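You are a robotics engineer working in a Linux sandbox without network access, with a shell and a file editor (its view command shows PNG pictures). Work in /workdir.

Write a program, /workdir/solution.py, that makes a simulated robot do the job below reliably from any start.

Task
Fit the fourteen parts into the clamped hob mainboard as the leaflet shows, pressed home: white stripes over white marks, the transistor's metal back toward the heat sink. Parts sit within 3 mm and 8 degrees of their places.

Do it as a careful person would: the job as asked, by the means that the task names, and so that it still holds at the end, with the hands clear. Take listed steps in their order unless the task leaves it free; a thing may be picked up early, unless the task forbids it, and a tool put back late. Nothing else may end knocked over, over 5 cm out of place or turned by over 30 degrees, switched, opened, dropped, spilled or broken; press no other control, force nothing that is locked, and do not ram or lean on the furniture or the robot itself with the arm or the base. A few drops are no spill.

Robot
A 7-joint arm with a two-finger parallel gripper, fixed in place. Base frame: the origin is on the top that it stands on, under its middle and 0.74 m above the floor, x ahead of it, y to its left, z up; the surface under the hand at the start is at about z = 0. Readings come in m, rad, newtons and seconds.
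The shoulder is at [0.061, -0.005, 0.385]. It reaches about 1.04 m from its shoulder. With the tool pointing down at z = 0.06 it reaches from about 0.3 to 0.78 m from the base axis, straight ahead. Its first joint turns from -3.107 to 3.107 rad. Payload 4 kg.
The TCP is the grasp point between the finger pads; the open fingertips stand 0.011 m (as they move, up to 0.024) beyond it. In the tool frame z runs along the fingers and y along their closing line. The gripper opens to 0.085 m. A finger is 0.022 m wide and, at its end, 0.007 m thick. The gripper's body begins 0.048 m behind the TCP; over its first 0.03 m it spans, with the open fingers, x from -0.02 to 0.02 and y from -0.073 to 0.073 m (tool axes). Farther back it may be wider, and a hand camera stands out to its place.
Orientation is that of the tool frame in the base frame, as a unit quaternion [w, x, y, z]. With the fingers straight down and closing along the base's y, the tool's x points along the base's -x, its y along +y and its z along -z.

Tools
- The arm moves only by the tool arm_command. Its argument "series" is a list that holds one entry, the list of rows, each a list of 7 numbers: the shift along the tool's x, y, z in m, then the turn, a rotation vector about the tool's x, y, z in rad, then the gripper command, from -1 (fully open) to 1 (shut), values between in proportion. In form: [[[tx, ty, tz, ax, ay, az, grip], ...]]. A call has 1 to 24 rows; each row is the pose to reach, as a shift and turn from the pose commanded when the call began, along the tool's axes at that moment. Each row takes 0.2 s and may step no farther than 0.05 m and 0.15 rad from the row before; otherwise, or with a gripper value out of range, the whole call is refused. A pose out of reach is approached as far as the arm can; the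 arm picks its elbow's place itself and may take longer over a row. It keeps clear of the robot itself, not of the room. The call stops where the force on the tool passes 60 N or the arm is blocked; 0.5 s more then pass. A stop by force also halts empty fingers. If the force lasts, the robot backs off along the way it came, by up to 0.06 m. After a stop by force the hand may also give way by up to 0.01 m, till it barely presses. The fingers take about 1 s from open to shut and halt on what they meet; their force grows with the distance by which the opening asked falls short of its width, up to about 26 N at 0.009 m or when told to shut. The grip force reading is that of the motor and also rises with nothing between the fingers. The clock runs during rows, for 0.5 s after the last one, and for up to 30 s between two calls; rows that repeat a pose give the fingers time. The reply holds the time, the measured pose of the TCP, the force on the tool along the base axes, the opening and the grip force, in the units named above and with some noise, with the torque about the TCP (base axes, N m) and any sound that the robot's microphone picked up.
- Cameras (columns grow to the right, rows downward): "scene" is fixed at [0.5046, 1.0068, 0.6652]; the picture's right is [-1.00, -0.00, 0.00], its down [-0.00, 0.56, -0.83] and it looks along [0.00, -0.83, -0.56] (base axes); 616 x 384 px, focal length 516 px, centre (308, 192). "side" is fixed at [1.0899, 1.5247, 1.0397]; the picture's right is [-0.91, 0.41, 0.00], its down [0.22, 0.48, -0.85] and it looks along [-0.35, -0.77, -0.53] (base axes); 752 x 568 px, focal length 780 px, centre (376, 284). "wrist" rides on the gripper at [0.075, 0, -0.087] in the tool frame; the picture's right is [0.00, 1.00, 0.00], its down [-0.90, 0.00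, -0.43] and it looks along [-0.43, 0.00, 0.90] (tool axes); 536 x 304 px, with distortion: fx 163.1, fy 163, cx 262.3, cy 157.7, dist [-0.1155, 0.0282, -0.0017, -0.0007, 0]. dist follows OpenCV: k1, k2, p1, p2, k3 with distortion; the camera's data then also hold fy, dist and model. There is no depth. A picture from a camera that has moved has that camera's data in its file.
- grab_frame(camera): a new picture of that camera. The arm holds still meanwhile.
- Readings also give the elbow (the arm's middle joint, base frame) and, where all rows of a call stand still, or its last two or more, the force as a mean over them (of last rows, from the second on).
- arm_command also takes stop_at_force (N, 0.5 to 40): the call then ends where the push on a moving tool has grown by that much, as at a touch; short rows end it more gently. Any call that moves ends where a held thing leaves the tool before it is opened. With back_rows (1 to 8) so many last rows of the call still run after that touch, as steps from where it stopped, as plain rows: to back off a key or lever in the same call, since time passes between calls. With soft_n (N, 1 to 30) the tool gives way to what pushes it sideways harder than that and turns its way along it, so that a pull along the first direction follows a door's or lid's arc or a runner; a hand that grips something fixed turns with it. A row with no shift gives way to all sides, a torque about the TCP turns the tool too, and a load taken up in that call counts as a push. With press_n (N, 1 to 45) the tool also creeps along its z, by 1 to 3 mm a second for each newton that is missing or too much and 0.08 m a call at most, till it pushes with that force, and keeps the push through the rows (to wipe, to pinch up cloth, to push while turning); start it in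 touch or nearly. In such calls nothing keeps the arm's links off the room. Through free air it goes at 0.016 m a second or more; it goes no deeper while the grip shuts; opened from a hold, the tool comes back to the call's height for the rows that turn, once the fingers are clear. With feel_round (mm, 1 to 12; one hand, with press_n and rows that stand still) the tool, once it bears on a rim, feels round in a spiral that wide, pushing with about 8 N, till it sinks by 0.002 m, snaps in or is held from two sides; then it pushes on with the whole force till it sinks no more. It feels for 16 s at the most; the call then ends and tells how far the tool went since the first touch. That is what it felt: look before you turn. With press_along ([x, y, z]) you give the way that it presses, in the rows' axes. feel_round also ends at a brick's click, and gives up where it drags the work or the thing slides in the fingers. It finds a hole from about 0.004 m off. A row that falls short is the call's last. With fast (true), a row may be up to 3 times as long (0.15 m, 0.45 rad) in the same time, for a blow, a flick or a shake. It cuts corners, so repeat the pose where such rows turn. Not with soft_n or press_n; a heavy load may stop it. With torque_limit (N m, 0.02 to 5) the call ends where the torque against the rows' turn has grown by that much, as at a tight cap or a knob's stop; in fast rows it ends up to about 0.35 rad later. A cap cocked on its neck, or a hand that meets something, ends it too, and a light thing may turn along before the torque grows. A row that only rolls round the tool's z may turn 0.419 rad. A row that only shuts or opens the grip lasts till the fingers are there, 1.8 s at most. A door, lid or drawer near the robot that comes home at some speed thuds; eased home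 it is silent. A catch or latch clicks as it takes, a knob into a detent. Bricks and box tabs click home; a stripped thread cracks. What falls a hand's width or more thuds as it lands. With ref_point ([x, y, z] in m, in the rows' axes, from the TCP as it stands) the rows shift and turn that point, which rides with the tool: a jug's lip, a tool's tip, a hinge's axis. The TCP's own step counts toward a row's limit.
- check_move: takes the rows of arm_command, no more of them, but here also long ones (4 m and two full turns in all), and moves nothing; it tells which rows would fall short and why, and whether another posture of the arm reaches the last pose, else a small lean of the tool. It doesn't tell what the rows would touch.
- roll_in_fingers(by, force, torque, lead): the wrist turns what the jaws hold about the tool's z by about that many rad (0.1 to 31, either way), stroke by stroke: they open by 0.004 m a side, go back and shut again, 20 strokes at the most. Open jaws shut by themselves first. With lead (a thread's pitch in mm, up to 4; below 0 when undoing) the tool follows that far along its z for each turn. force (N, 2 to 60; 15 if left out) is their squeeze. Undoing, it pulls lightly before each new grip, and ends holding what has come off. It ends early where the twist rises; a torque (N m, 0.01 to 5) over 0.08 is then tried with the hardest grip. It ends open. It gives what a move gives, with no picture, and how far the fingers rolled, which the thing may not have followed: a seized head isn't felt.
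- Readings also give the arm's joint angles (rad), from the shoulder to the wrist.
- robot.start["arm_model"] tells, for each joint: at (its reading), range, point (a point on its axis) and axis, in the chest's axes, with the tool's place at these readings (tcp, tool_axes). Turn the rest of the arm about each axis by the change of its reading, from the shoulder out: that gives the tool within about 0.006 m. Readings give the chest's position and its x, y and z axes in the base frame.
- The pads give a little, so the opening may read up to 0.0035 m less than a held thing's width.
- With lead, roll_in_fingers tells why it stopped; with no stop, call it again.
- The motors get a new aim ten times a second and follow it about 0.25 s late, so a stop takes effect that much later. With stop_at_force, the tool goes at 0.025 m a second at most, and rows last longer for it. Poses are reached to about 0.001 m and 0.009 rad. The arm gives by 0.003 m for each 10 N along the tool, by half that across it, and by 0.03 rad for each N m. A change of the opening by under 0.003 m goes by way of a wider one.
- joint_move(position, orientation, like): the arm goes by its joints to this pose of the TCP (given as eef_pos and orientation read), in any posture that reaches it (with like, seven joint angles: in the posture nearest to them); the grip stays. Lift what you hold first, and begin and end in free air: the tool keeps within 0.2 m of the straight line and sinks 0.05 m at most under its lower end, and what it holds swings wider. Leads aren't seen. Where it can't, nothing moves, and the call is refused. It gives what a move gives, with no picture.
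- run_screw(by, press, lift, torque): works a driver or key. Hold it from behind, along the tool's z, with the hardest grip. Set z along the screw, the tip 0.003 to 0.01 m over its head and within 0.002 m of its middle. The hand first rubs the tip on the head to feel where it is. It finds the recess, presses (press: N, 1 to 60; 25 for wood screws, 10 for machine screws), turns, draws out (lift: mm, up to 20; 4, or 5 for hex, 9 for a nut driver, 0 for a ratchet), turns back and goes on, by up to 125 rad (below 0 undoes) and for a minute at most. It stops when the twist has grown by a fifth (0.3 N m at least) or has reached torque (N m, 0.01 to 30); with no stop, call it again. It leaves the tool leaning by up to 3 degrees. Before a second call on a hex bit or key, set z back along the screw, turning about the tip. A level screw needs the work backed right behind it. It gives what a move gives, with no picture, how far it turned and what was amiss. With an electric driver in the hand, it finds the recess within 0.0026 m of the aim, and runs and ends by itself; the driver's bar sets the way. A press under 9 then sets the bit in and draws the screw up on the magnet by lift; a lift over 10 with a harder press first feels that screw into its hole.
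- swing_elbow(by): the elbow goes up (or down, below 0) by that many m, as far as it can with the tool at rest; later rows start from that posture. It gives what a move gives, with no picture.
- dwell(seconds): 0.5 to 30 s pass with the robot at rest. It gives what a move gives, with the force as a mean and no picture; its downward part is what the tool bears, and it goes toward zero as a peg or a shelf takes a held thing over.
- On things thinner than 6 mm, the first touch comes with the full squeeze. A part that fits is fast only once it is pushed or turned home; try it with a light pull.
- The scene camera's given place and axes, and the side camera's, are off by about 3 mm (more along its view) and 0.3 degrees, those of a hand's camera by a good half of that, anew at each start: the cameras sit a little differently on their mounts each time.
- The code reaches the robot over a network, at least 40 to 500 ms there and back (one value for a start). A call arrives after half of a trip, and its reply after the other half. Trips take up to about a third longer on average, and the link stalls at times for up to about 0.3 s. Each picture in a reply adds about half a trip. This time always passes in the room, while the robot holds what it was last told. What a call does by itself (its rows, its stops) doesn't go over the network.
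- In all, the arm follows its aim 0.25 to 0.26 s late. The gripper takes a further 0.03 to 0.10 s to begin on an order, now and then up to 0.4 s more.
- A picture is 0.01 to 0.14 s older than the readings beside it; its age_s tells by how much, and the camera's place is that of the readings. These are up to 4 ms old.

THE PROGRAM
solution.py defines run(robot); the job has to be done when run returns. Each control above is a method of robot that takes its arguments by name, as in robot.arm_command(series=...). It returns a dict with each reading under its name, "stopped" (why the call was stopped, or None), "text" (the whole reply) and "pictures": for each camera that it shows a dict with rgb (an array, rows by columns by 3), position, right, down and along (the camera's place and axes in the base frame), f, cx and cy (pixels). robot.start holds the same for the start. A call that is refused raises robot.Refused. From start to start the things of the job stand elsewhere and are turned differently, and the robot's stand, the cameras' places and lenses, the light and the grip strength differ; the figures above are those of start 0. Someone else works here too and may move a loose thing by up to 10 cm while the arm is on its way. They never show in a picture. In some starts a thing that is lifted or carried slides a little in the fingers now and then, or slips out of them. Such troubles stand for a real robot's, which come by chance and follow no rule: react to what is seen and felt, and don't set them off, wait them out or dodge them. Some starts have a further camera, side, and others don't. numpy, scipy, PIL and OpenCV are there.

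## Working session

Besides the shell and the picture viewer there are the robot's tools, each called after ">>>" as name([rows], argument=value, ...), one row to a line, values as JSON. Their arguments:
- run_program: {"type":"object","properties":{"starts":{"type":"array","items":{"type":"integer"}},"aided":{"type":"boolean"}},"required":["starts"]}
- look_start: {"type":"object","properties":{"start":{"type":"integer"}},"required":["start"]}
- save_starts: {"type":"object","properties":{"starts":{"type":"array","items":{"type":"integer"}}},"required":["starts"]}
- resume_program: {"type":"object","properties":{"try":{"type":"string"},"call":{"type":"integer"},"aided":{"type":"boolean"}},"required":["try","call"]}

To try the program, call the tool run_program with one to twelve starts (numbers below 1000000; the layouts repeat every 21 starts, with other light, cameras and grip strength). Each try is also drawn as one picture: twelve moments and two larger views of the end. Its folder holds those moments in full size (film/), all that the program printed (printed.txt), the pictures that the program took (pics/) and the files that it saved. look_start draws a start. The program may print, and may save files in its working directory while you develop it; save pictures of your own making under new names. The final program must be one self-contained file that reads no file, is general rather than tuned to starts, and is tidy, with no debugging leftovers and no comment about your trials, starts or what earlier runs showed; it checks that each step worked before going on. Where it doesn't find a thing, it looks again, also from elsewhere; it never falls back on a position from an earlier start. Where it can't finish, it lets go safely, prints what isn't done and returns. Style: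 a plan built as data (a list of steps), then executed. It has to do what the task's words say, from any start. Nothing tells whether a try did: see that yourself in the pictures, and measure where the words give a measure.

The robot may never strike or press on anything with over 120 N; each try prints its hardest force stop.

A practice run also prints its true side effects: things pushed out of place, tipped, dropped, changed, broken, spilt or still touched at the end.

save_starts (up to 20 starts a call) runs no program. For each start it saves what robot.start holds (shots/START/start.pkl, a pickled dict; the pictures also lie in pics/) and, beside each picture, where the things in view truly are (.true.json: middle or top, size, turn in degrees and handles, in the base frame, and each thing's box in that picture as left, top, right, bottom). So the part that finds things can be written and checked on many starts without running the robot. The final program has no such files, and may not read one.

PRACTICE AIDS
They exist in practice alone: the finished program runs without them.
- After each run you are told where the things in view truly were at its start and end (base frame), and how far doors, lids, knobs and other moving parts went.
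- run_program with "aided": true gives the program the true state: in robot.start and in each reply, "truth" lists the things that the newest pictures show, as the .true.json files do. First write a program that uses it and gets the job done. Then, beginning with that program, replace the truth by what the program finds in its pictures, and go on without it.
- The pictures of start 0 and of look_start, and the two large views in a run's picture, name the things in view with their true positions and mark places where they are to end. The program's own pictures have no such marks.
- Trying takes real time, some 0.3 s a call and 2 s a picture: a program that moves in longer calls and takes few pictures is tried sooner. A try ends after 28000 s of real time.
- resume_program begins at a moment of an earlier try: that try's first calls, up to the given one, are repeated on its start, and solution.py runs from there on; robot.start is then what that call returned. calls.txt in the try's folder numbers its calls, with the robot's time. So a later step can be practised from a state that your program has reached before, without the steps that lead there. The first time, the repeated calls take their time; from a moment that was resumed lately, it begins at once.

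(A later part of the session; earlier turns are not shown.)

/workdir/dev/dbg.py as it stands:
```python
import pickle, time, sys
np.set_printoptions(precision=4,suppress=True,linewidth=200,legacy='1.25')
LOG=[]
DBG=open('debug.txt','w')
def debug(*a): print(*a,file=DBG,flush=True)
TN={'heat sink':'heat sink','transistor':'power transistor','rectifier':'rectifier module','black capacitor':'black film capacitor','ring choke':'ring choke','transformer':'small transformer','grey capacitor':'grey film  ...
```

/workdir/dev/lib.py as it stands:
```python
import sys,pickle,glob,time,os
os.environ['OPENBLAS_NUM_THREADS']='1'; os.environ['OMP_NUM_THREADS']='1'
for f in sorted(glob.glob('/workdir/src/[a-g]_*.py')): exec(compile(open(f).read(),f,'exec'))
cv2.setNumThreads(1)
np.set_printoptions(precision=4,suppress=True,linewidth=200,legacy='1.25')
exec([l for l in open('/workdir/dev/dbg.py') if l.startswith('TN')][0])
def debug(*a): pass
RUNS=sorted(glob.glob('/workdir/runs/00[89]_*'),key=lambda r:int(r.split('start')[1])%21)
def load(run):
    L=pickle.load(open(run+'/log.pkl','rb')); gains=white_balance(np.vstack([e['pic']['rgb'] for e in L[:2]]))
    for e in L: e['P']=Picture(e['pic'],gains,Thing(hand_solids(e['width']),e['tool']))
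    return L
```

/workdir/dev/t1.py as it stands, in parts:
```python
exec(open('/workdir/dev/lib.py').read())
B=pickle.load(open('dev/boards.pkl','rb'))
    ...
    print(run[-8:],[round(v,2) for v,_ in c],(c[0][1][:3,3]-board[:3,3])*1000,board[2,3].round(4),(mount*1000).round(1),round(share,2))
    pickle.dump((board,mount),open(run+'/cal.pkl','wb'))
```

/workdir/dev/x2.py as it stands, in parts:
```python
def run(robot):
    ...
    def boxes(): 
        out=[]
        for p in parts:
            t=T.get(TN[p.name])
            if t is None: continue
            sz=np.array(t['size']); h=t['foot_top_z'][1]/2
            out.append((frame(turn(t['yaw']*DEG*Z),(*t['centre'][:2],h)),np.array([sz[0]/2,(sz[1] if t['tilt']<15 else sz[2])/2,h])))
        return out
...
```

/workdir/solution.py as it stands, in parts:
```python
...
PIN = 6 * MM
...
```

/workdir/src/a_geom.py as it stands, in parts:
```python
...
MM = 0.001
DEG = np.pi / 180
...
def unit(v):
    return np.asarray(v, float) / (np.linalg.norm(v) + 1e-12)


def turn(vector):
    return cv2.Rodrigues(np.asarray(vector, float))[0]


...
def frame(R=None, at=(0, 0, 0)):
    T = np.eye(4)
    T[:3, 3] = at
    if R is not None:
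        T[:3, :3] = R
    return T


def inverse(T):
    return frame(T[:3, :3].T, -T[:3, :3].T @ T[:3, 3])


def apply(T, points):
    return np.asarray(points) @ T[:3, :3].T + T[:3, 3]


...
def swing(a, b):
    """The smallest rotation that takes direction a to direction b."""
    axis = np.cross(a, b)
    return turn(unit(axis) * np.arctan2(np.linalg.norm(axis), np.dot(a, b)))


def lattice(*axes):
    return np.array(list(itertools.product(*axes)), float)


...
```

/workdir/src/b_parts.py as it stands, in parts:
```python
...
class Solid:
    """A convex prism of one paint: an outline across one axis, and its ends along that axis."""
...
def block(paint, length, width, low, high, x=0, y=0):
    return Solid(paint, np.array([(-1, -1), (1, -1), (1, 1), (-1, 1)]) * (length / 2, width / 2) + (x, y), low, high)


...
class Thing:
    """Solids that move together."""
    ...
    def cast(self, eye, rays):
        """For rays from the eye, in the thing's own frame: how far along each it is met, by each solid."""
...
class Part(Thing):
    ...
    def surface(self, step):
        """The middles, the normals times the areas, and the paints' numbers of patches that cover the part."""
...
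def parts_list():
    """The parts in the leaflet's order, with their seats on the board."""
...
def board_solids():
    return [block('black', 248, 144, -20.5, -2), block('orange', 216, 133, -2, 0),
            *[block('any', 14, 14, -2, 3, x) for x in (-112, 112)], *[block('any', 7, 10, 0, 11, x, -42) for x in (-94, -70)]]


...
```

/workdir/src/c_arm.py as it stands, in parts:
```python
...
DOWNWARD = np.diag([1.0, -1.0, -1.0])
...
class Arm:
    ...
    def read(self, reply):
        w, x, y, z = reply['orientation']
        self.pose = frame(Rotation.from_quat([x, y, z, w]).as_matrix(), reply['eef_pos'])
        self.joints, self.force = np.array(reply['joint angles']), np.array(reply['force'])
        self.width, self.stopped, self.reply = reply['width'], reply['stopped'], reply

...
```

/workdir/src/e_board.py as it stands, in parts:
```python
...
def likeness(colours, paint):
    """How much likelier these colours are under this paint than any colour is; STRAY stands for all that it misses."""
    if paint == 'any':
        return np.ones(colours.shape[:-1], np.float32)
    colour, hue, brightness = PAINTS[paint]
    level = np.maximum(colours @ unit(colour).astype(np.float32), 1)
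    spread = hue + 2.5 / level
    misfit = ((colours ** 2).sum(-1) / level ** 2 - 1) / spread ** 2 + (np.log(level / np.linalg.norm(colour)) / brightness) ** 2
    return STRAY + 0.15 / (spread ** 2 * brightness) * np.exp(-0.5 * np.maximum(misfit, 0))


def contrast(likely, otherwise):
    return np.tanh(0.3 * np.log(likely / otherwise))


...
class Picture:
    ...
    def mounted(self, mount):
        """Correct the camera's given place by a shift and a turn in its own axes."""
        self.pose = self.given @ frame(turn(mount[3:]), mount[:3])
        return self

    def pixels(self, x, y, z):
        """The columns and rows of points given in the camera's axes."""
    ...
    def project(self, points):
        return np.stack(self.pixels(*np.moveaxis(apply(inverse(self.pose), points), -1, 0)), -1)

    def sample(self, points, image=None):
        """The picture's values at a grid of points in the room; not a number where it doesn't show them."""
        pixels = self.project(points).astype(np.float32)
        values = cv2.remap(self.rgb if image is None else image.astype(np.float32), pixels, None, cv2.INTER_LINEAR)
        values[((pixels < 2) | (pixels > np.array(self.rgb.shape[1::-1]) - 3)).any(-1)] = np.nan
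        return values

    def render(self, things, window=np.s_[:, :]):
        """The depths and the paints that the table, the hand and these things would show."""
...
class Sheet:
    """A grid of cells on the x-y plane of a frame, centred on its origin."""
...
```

```bash
cd /workdir
cat > src/f_sight.py <<'E'


# ---------------------------------------------------------------- finding a part's pose in pictures

PIN_WEIGHT = 5


def backdrop(colours, paints):
    """The likeness of these colours to the paints that are expected there or close by."""
    likely = np.zeros(paints.shape, np.float32)
    for paint in np.unique(paints):
        near = cv2.dilate((paints == paint).astype(np.uint8), np.ones((4, 4)))
        likely = np.maximum(likely, near * likeness(colours, paint) * (8 if paint == 'any' else 1))
    return likely


class View:
    """What one picture says about a part near a place: for each of its paints, how much each pixel speaks for it."""

    def __init__(self, picture, part, place, others):
        self.picture, self.part, self.eye = picture, part, picture.pose[:3, 3]
        ball = picture.project(place + (part.radius + 15 * MM) * 0.85 * lattice(*[(-1, 0, 1)] * 3))
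        self.low = np.maximum(ball[ball[:, 0] > -100].min(0).astype(int), 0)
        high = ball.max(0).astype(int)
        window = np.s_[self.low[1]:high[1], self.low[0]:high[0]]
        self.depth, paints = picture.render(others, window)
        colours = picture.rgb[window]
        behind = backdrop(colours, paints)
        grey = np.log(colours.min(-1) + 25)
        glint = cv2.morphologyEx(grey, cv2.MORPH_TOPHAT, cv2.getStructuringElement(cv2.MORPH_ELLIPSE, (7, 7)))
        layers = [np.tanh((glint - 0.1) / 0.2) * PIN_WEIGHT if paint == 'pin' else 0 * behind if paint == 'any'
                  else contrast(likeness(colours, paint), behind) for paint in part.paints]
        self.height = len(colours) + 2
        self.evidence = np.vstack([np.pad(layer, ((0, 2), (0, 0))) for layer in layers]).astype(np.float32)

    def shown(self, pose, surface):
        """The patches of the part's surface that it doesn't hide itself."""
        eye = apply(inverse(pose), self.eye).astype(np.float32)
        points, areas, paints = surface
        facing = np.flatnonzero(((eye - points) * areas).sum(1) > -0.1 * np.linalg.norm(eye) * np.linalg.norm(areas, axis=1))
        rays = points[facing] + 0.03 * MM * areas[facing] / np.linalg.norm(areas[facing], axis=1, keepdims=True) - eye
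        hits = self.part.cast(eye, rays).min(0)
        keep = facing[(hits > 0.999) | ((rays * areas[facing]).sum(1) > 0)]
        return points[keep].T, areas[keep].T, paints[keep]

    def tally(self, poses, shown):
        """For each pose and patch: the evidence at its pixel, and how many pixels it covers in plain sight."""
        points, areas, paints = shown
        local = (inverse(self.picture.pose) @ poses).astype(np.float32)
        x, y, z = np.moveaxis(local[:, :3, :3] @ points + local[:, :3, 3:], 1, 0)
        eyes = -np.einsum('kij,ki->kj', local[:, :3, :3], local[:, :3, 3])
        distance = np.sqrt(x * x + y * y + z * z)
        cover = np.maximum(eyes @ areas - (points * areas).sum(0), 0) / distance ** 3 * self.picture.focal[0] ** 2
        columns, rows = (np.float32(value - low) for value, low in zip(self.picture.pixels(x, y, z), self.low))
        cover *= cv2.remap(self.depth, columns, rows, cv2.INTER_NEAREST) > distance - 2 * MM
        return cv2.remap(self.evidence, columns, rows + np.float32(paints * self.height), cv2.INTER_LINEAR), cover


def views_of(part, place, pictures, others, count):
    """Views from those pictures that show the place best."""
    def blur(picture):
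        pixel = picture.project(place)
        if not (12 < pixel[0] < picture.rgb.shape[1] - 12 and 12 < pixel[1] < picture.rgb.shape[0] - 12):
            return np.inf
        x, y = pixel.astype(int)
        distance = np.linalg.norm(picture.pose[:3, 3] - place)
        depth = picture.render(others, np.s_[y - 4:y + 5:2, x - 4:x + 5:2])[0]
        return distance / picture.focal[0] if (depth > distance - 0.012).mean() > 0.5 else np.inf

    ranked = sorted(((blur(picture), i) for i, picture in enumerate(pictures)))
    return [View(pictures[i], part, place, others) for size, i in ranked[:count] if size < min(3 * ranked[0][0], 4 * MM)]


def moved(part, pose, steps):
    """The pose after each of these steps: a shift, and a turn about the part's middle given as the way of its rim."""
    poses = np.tile(np.eye(4), (len(steps), 1, 1))
    poses[:, :3, :3] = Rotation.from_rotvec(steps[:, 3:] / part.radius).as_matrix() @ pose[:3, :3]
    poses[:, :3, 3] = apply(pose, part.middle) + steps[:, :3] - poses[:, :3, :3] @ part.middle
    return poses


def climb(part, pose, views, surface, free, strides):
    """Improve the pose, freely or as it rests; gives its score and the pose."""
    def scores(steps):
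        poses = moved(part, pose, steps)
        return poses, sum(np.einsum('kn,kn->k', *view.tally(poses, patches)) for view, patches in zip(views, shown))

    for number, stride in enumerate(strides):
        if number % 4 == 0 or number == len(strides) - 1:
            shown = [view.shown(pose, surface) for view in views]
        axes = np.eye(6)[[0, 1, 2, 3, 4, 5] if free else [0, 1, 5]]
        if part.shape == 'can' and not free and abs(pose[2, 2]) < 0.5:
            axes = np.vstack([axes, np.r_[0, 0, 0, 2 * pose[:3, 2]]])
        axes *= stride * MM
        _, (here, *around) = scores(np.vstack([0 * axes[:1], axes, -axes]))
        ahead, back = np.reshape(around, (2, -1))
        best = np.clip((ahead - back) / 2 / np.maximum(2 * here - ahead - back, np.abs(ahead - back).max() / 3 + 1e-6), -1.5, 1.5)
        poses, values = scores(np.outer((0, 0.5, 1, 2), best @ axes))
        pose = poses[values.argmax()]
    return values.max(), pose


def rests_of(part):
    """The directions in the part's frame that may point up when it lies still on a level surface."""
    if part.shape == 'rod':
        return [Z]
    if part.shape == 'can':
        return [turn(angle * DEG * Z) @ Y for angle in range(0, 180 if 180 in part.turns else 360, 45)] + [Z, -Z]
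    sides = [Y, X] if 180 in part.turns else [Y, -Y, X, -X]
    return sides + [Z, -Z]


def resting(part, R, place, level):
    """The part turned by R, with its middle over the place and its lowest point on this level."""
    return frame(R, [*(place[:2] - (R @ part.middle)[:2]), level - (part.corners @ R[2]).min()])


def difference(part, A, B):
    """The angle between two poses, but for turns that leave the part as it was."""
    if part.shape == 'rod':
        return np.arccos(min(abs(A[:3, 0] @ B[:3, 0]), 1))
    relative = A[:3, :3].T @ B[:3, :3]
    return min(np.arccos(np.clip((np.trace(turn(angle * DEG * Z) @ relative) - 1) / 2, -1, 1)) for angle in part.turns)


def distinct(part, found, count, angle=25 * DEG):
    """The best of these (score, pose, free) that differ from one another."""
    kept = []
    for item in sorted(found, key=lambda item: -item[0]):
        if len(kept) < count and all(difference(part, item[1], other[1]) > angle or item[2] != other[2] for other in kept):
            kept.append(item)
    return kept


def seeds(part, place, levels):
    """Ways in which the part may rest or lean near the place, as (pose, free)."""
    for level, up, yaw in itertools.product(levels, rests_of(part), np.arange(0, 360, 30) * DEG):
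        R = turn(yaw * Z) @ (swing(up, Z) if up[2] > -1 else DOWNWARD)
        yield resting(part, R, place, level), False
        if up[2] == 1 and level == FOAM_TOP:
            yield resting(part, R, place, level - PIN), False
    for R in Rotation.random(150, random_state=0).as_matrix():
        yield resting(part, R, place, min(levels)), True


@dataclass
class Estimate:
    pose: np.ndarray
    score: float
    match: float
    lead: float
    leaning: bool


def estimate(part, place, views, levels, thorough=True):
    """The pose that explains the views best, the share of it that matches, and its lead over other poses."""
    def worth(item):
        return item[0] - 0.04 * abs(item[0]) * item[2], *item[1:]

    def improve(items, surface, strides, count):
        return distinct(part, [worth((*climb(part, pose, views, surface, free, strides), free)) for _, pose, free in items], count)

    found = distinct(part, [(*climb(part, pose, views[:3], part.coarse, False, (3,)), free)
                            for pose, free in seeds(part, place, levels) if thorough or not free], 10 ** 3, 15 * DEG)
    level, leaning = ([item for item in found if item[2] == free] for free in (False, True))
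    found = improve(level[:30 if thorough else 8] + leaning[:14], part.coarse, (3, 2, 2, 1), 12 if thorough else 2)
    found = improve(found, part.fine, (1.5, 1, 1, 0.5, 0.5), 6)
    if thorough:
        found = improve(found + [(0, pose, True) for _, pose, free in found[:2] if not free], part.fine, (1, 1, 0.7, 0.5, 0.3, 0.3), 8)
    score, pose, free = found[0]
    cover = sum(view.tally(pose[None], view.shown(pose, part.fine))[1].sum() for view in views)
    rival = max([other[0] for other in found if difference(part, pose, other[1]) > 25 * DEG], default=0)
    return Estimate(pose, score, score / (cover + 1), (score - rival) / (cover + 1), free)
E
cat >> dev/lib.py <<'E'
def truth_of(L,name,i):
    for e in L[i::-1]+L[i:]:
        for t in e['truth']:
            if t['name']==name: return t
def scenery(L,board):
    out=[Thing(board_solids(),board)]; seen=[]
    for e in L:
        for t in e['truth']:
            if 'pink' in t['name'] and not any(np.linalg.norm(np.subtract(t['centre'],s))<0.05 for s in seen):
                seen.append(t['centre']); out.append(Thing([block('pink',190,146,0,14)],frame(turn(t['yaw']*DEG*Z),(*t['centre'][:2],0))))
            if t['name']=='leaflet' and abs(apply(inverse(board),t['centre'])[0])<0.2 and not any(np.linalg.norm(np.subtract(t['centre'],s))<0.05 for s in seen):
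                seen.append(t['centre']); out.append(Thing([Solid('any',[(-96,0),(96,0),(39,265)],-210,210,0)],frame(turn(t['yaw']*DEG*Z),(*t['centre'][:2],0))))
    return out
def overlay(P,part,pose,size=200,others=[]):
    c=apply(pose,part.centre); v=c-P.pose[:3,3]; z=unit(v); x=unit(np.cross(z,Z)) if z[2]>-0.99 else unit(np.cross(z,X)); y=np.cross(z,x)
    s=Sheet(frame(np.stack([x,y,z],1),c),(2.6*part.radius,)*2,2.6*part.radius/size)
    im=np.clip(255*(np.nan_to_num(P.sample(s.points))/200).clip(0)**0.75,0,255).astype(np.uint8)
    eye=apply(inverse(pose),P.pose[:3,3]); h=part.cast(eye,apply(inverse(pose),s.points.reshape(-1,3))-eye)
    lab=np.where(np.isfinite(h.min(0)),np.array([part.paints.index(q.paint) for q in part.solids])[h.argmin(0)]+1,0).reshape(size,size).astype(np.uint8)
    edge=(cv2.dilate(lab,np.ones((2,2)))!=cv2.erode(lab,np.ones((2,2)))); im[edge]=im[edge]*0.4+np.array([255,0,255])*0.6
    return im
def sheet(tiles,cols,name='v/a.png'):
    tiles=list(tiles)
    while len(tiles)%cols: tiles.append(np.zeros_like(tiles[0]))
    cv2.imwrite(name,np.vstack([np.hstack(tiles[i:i+cols]) for i in range(0,len(tiles),cols)])[...,::-1])
E
cat > dev/t2.py <<'E'
exec(open('/workdir/dev/lib.py').read())
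from multiprocessing import Pool
names=sys.argv[2].split(',') if len(sys.argv)>2 else None
def one(run):
    L=load(run); board,mount=pickle.load(open(run+'/cal.pkl','rb'))
    for e in L: e['P'].mounted(mount)
    S=scenery(L,board); parts=parts_list(); rng=np.random.default_rng(0); out=[]
    try: old=pickle.load(open(run+'/est.pkl','rb'))
    except Exception: old={}
    for p in parts:
        if p.name in old: p.pose=old[p.name]
    for p in parts:
        if names and not any(n in p.name for n in names): continue
        idx=[i for i,e in enumerate(L) if e['tag']==p.name]
        if not idx: continue
        t=truth_of(L,TN[p.name],idx[-1]); idx=[i for i in idx if np.allclose(truth_of(L,TN[p.name],i)['centre'],t['centre'],atol=0.002)]
        place=np.array(t['centre'])+rng.normal(0,0.0015,3); t0=time.time()
        others=S+[q for q in parts if q is not p and q.pose is not None]
        views=views_of(p,place,[L[i]['P'] for i in idx],others,4)
        if not views: print(run,p.name,'no views'); continue
        f=t['foot_top_z'][0]; levels=[0.0] if f<0.004 else [FOAM_TOP] if f<0.017 else [board[2,3]]
        E=estimate(p,place,views,levels); p.pose=E.pose
        c=apply(E.pose,p.centre); tilt=np.arccos(E.pose[2,2])/DEG; yaw=np.arctan2(E.pose[1,0],E.pose[0,0])/DEG
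        dy=(yaw-t['yaw']+180)%360-180
        if 180 in p.turns: dy=(dy+90)%180-90
        out.append(dict(run=run,name=p.name,err=(c-t['centre'])*1000,dyaw=dy,tilt=tilt,ttilt=t['tilt'],E=vars(E),n=len(views),time=time.time()-t0,idx=idx,tiles=[overlay(L[i]['P'],p,E.pose,150) for i in idx]))
        old[p.name]=E.pose
    pickle.dump(old,open(run+'/est.pkl','wb'))
    return out
runs=RUNS if sys.argv[1]=='all' else [r for r in RUNS if r.split('start')[1] in sys.argv[1].split(',')]
with Pool(2) as pool: R=sum(pool.map(one,runs,1),[])
pickle.dump(R,open('v/R.pkl','wb')); bad=[]
for r in R:
    E=r['E']; wrong=np.linalg.norm(r['err'])>2 or (r['name']!='fuse' and abs(r['tilt']-r['ttilt'])>6) or (abs(r['dyaw'])>6 and 'can' not in r['name'] and r['name']!='buzzer')
    if wrong or len(R)<30:
        print('%-3s %-16s'%(r['run'].split('start')[1],r['name']),r['err'].round(1),'dyaw %.0f tilt %.0f/%d match %.2f lead %.3f'%(r['dyaw'],r['tilt'],r['ttilt'],E['match'],E['lead']),'LEAN'*E['leaning'],r['n'],round(r['time'],1),'WRONG'*wrong)
        T=(r['tiles']+[np.zeros_like(r['tiles'][0])]*3)[:3]; cv2.putText(T[0],r['run'].split('start')[1]+' '+r['name'][:10],(2,12),0,0.45,(255,255,255)); bad+=T
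for p in parts_list():
    Q=[r for r in R if r['name']==p.name]
    if Q and len(R)>=30: print('%-16s'%p.name,'err',np.median([np.linalg.norm(r['err']) for r in Q]).round(1),'match',np.percentile([r['E']['match'] for r in Q],[0,20,50]).round(2),'lead',np.percentile([r['E']['lead'] for r in Q],[0,20,50]).round(3),'lean',sum(r['E']['leaning'] for r in Q),'t',np.mean([r['time'] for r in Q]).round(1))
if bad: sheet(bad[:84],12)
E
time python dev/t2.py 10,38
```

```text
/workdir/dev/t2.py:23: RuntimeWarning: invalid value encountered in arccos
  c=apply(E.pose,p.centre); tilt=np.arccos(E.pose[2,2])/DEG; yaw=np.arctan2(E.pose[1,0],E.pose[0,0])/DEG
multiprocessing.pool.RemoteTraceback: 
"""
Traceback (most recent call last):
  File "/workdir/dev/t2.py", line 19, in one
    views=views_of(p,place,[L[i]['P'] for i in idx],others,4)
  File "/workdir/src/f_sight.py", line 71, in views_of
    return [View(pictures[i], part, place, others) for size, i in ranked[:count] if size < min(3 * ranked[0][0], 4 * MM)]
            ~~~~^^^^^^^^^^^^^^^^^^^^^^^^^^^^^^^^^^
  File "/workdir/src/f_sight.py", line 28, in __init__
    behind = backdrop(colours, paints)
  File "/workdir/src/f_sight.py", line 13, in backdrop
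    likely = np.maximum(likely, near * likeness(colours, paint) * (8 if paint == 'any' else 1))
                                       ~~~~~~~~^^^^^^^^^^^^^^^^
  File "/workdir/src/e_board.py", line 20, in likeness
    colour, hue, brightness = PAINTS[paint]
                              ~~~~~~^^^^^^^
KeyError: 'pin'
"""

The above exception was the direct cause of the following exception:

Traceback (most recent call last):
  File "/workdir/dev/t2.py", line 31, in <module>
    with Pool(2) as pool: R=sum(pool.map(one,runs,1),[])
                                ~~~~~~~~^^^^^^^^^^^^
KeyError: 'pin'

real	0m31.115s
user	0m55.802s
sys	0m1.038s
```

View /workdir/v/a.png

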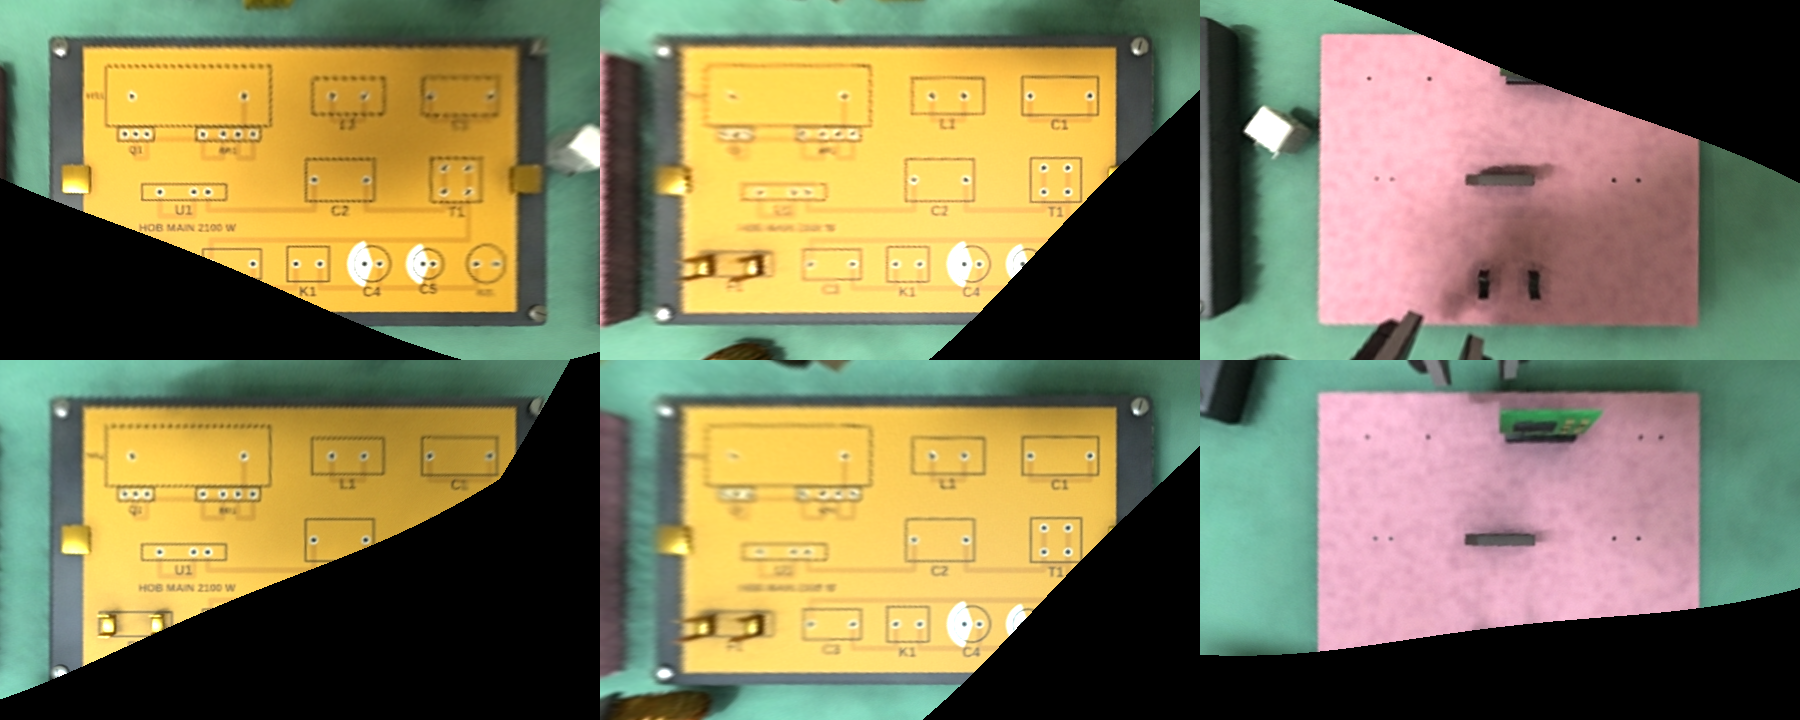

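```bash
cd /workdir; sed -i "s/    if paint == 'any':\n        return np.ones/XX/; s/^    if paint == 'any':$/    if paint not in PAINTS:/" src/e_board.py; sed -i 's/np.arccos(E.pose\[2,2\])/np.arccos(np.clip(E.pose[2,2],-1,1))/' dev/t2.py; time python dev/t2.py 10,38 && cp v/a.png v/t2.png
```

```text
Traceback (most recent call last):
  File "/workdir/dev/t2.py", line 36, in <module>
    print('%-3s %-16s'%(r['run'].split('start')[1],r['name']),r['err'].round(1),'dyaw %.0f tilt %.0f/%d match %.2f lead %.3f'%(r['dyaw'],r['tilt'],r['ttilt'],E['match'],E['lead']),'LEAN'*E['leaning'],r['n'],round(r['time'],1),'WRONG'*wrong)
                                                                                                                                                                                                                                  ~~~~~~~^~~~~~
TypeError: can't multiply sequence by non-int of type 'numpy.bool'

real	1m13.683s
user	2m17.344s
sys	0m1.032s
```

```bash
cd /workdir; python - <<'E'
s=open('dev/t2.py').read()
a=s.index("pickle.dump(R,open('v/R.pkl'")
rep=s[a:].replace("pickle.dump(R,open('v/R.pkl','wb')); bad=[]","R=pickle.load(open('v/R.pkl','rb')); bad=[]").replace("'WRONG'*wrong","'WRONG'*int(wrong)")
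open('dev/t2r.py','w').write("exec(open('/workdir/dev/lib.py').read())\n"+rep)
open('dev/t2.py','w').write(s[:a]+"pickle.dump(R,open('v/R.pkl','wb')); exec(open('dev/t2r.py').read())\n")
E
python dev/t2r.py
```

```text
10  heat sink        [ 0.9 -0.4  2.3] dyaw 1 tilt 14/9 match 0.37 lead 0.013 LEAN 3 7.0 WRONG
10  transistor       [ 1.3 -1.  -0.5] dyaw 3 tilt 0/0 match 0.46 lead 0.056  3 4.6 
10  rectifier        [ 1.5 -0.8  0. ] dyaw 1 tilt 0/0 match 0.53 lead 0.025  3 4.8 
10  black capacitor  [ 1.  -0.3 -0.1] dyaw -1 tilt 47/39 match 0.64 lead 0.013 LEAN 3 5.1 WRONG
10  ring choke       [-0.1 -1.   0. ] dyaw -0 tilt 90/90 match 0.64 lead 0.135  3 5.5 
10  transformer      [ 0.6 -0.6 -0.5] dyaw -0 tilt 0/0 match 0.65 lead 0.099  3 5.7 
10  grey capacitor   [ 0.8 -0.4  0.5] dyaw -1 tilt 62/64 match 0.69 lead 0.041 LEAN 3 5.6 
10  control card     [ 0.1 -0.3  0. ] dyaw -0 tilt 0/0 match 0.59 lead 0.192  3 4.6 
10  relay            [ 2.2 -0.1 -0.2] dyaw -1 tilt 77/90 match 0.49 lead 0.037 LEAN 2 4.0 WRONG
10  yellow capacitor [ 0.5 -0.3  1.1] dyaw -1 tilt 84/90 match 0.87 lead 0.040 LEAN 3 4.7 WRONG
10  fuse             [ 0.7 -0.1  1.5] dyaw -0 tilt 20/0 match 0.66 lead 0.664 LEAN 3 1.5 
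10  buzzer           [ 0.2 -0.5  0. ] dyaw 1 tilt 0/0 match 0.69 lead 0.008  3 5.2 
10  purple can       [ 0.5 -0.   0. ] dyaw 0 tilt 91/90 match 0.83 lead 0.007  3 5.3 
10  blue can         [ 0.4 -0.9  0.5] dyaw -1 tilt 90/90 match 0.67 lead 0.033  3 4.9 
38  heat sink        [ 0.2 -1.9  4.7] dyaw 1 tilt 170/0 match 0.30 lead 0.043 LEAN 3 7.3 WRONG
38  transistor       [-0.7 -1.  -0.5] dyaw -0 tilt 0/0 match 0.29 lead 0.061  3 4.8 
38  rectifier        [-0.  -1.1  0. ] dyaw 2 tilt 0/0 match 0.64 lead 0.032  3 4.7 
38  black capacitor  [-0.2 -1.3 -0.5] dyaw -0 tilt 90/90 match 0.68 lead 0.016  3 5.1 
38  ring choke       [-0.2 -1.3  0. ] dyaw 0 tilt 90/90 match 0.65 lead 0.080  3 5.4 
38  transformer      [-0.2 -1.2 -0.5] dyaw -0 tilt 0/0 match 0.68 lead 0.086  3 5.3 
38  grey capacitor   [ 0.2 -0.5 -0.5] dyaw 0 tilt 90/90 match 0.59 lead 0.018  3 5.4 
38  control card     [-0.2 -1.   0. ] dyaw -0 tilt 0/0 match 0.65 lead 0.167  3 5.3 
38  relay            [-1.  -1.1  2.6] dyaw -3 tilt 61/90 match 0.61 lead 0.020 LEAN 3 5.1 WRONG
38  yellow capacitor [-0.8 -0.7 -0.5] dyaw -0 tilt 90/90 match 0.84 lead 0.041  3 4.8 
38  fuse             [-0.6  0.4  0.1] dyaw -0 tilt 0/0 match 0.57 lead 0.232  2 1.3 
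38  buzzer           [-0.2 -0.6  0. ] dyaw -2 tilt 0/0 match 0.69 lead 0.002  3 5.7 
38  purple can       [ 0.1 -0.6  0. ] dyaw -0 tilt 91/90 match 0.80 lead 0.009  3 5.1 
38  blue can         [-0.5  0.1  1.7] dyaw -1 tilt 90/90 match 0.62 lead 0.033 LEAN 3 4.6 
```

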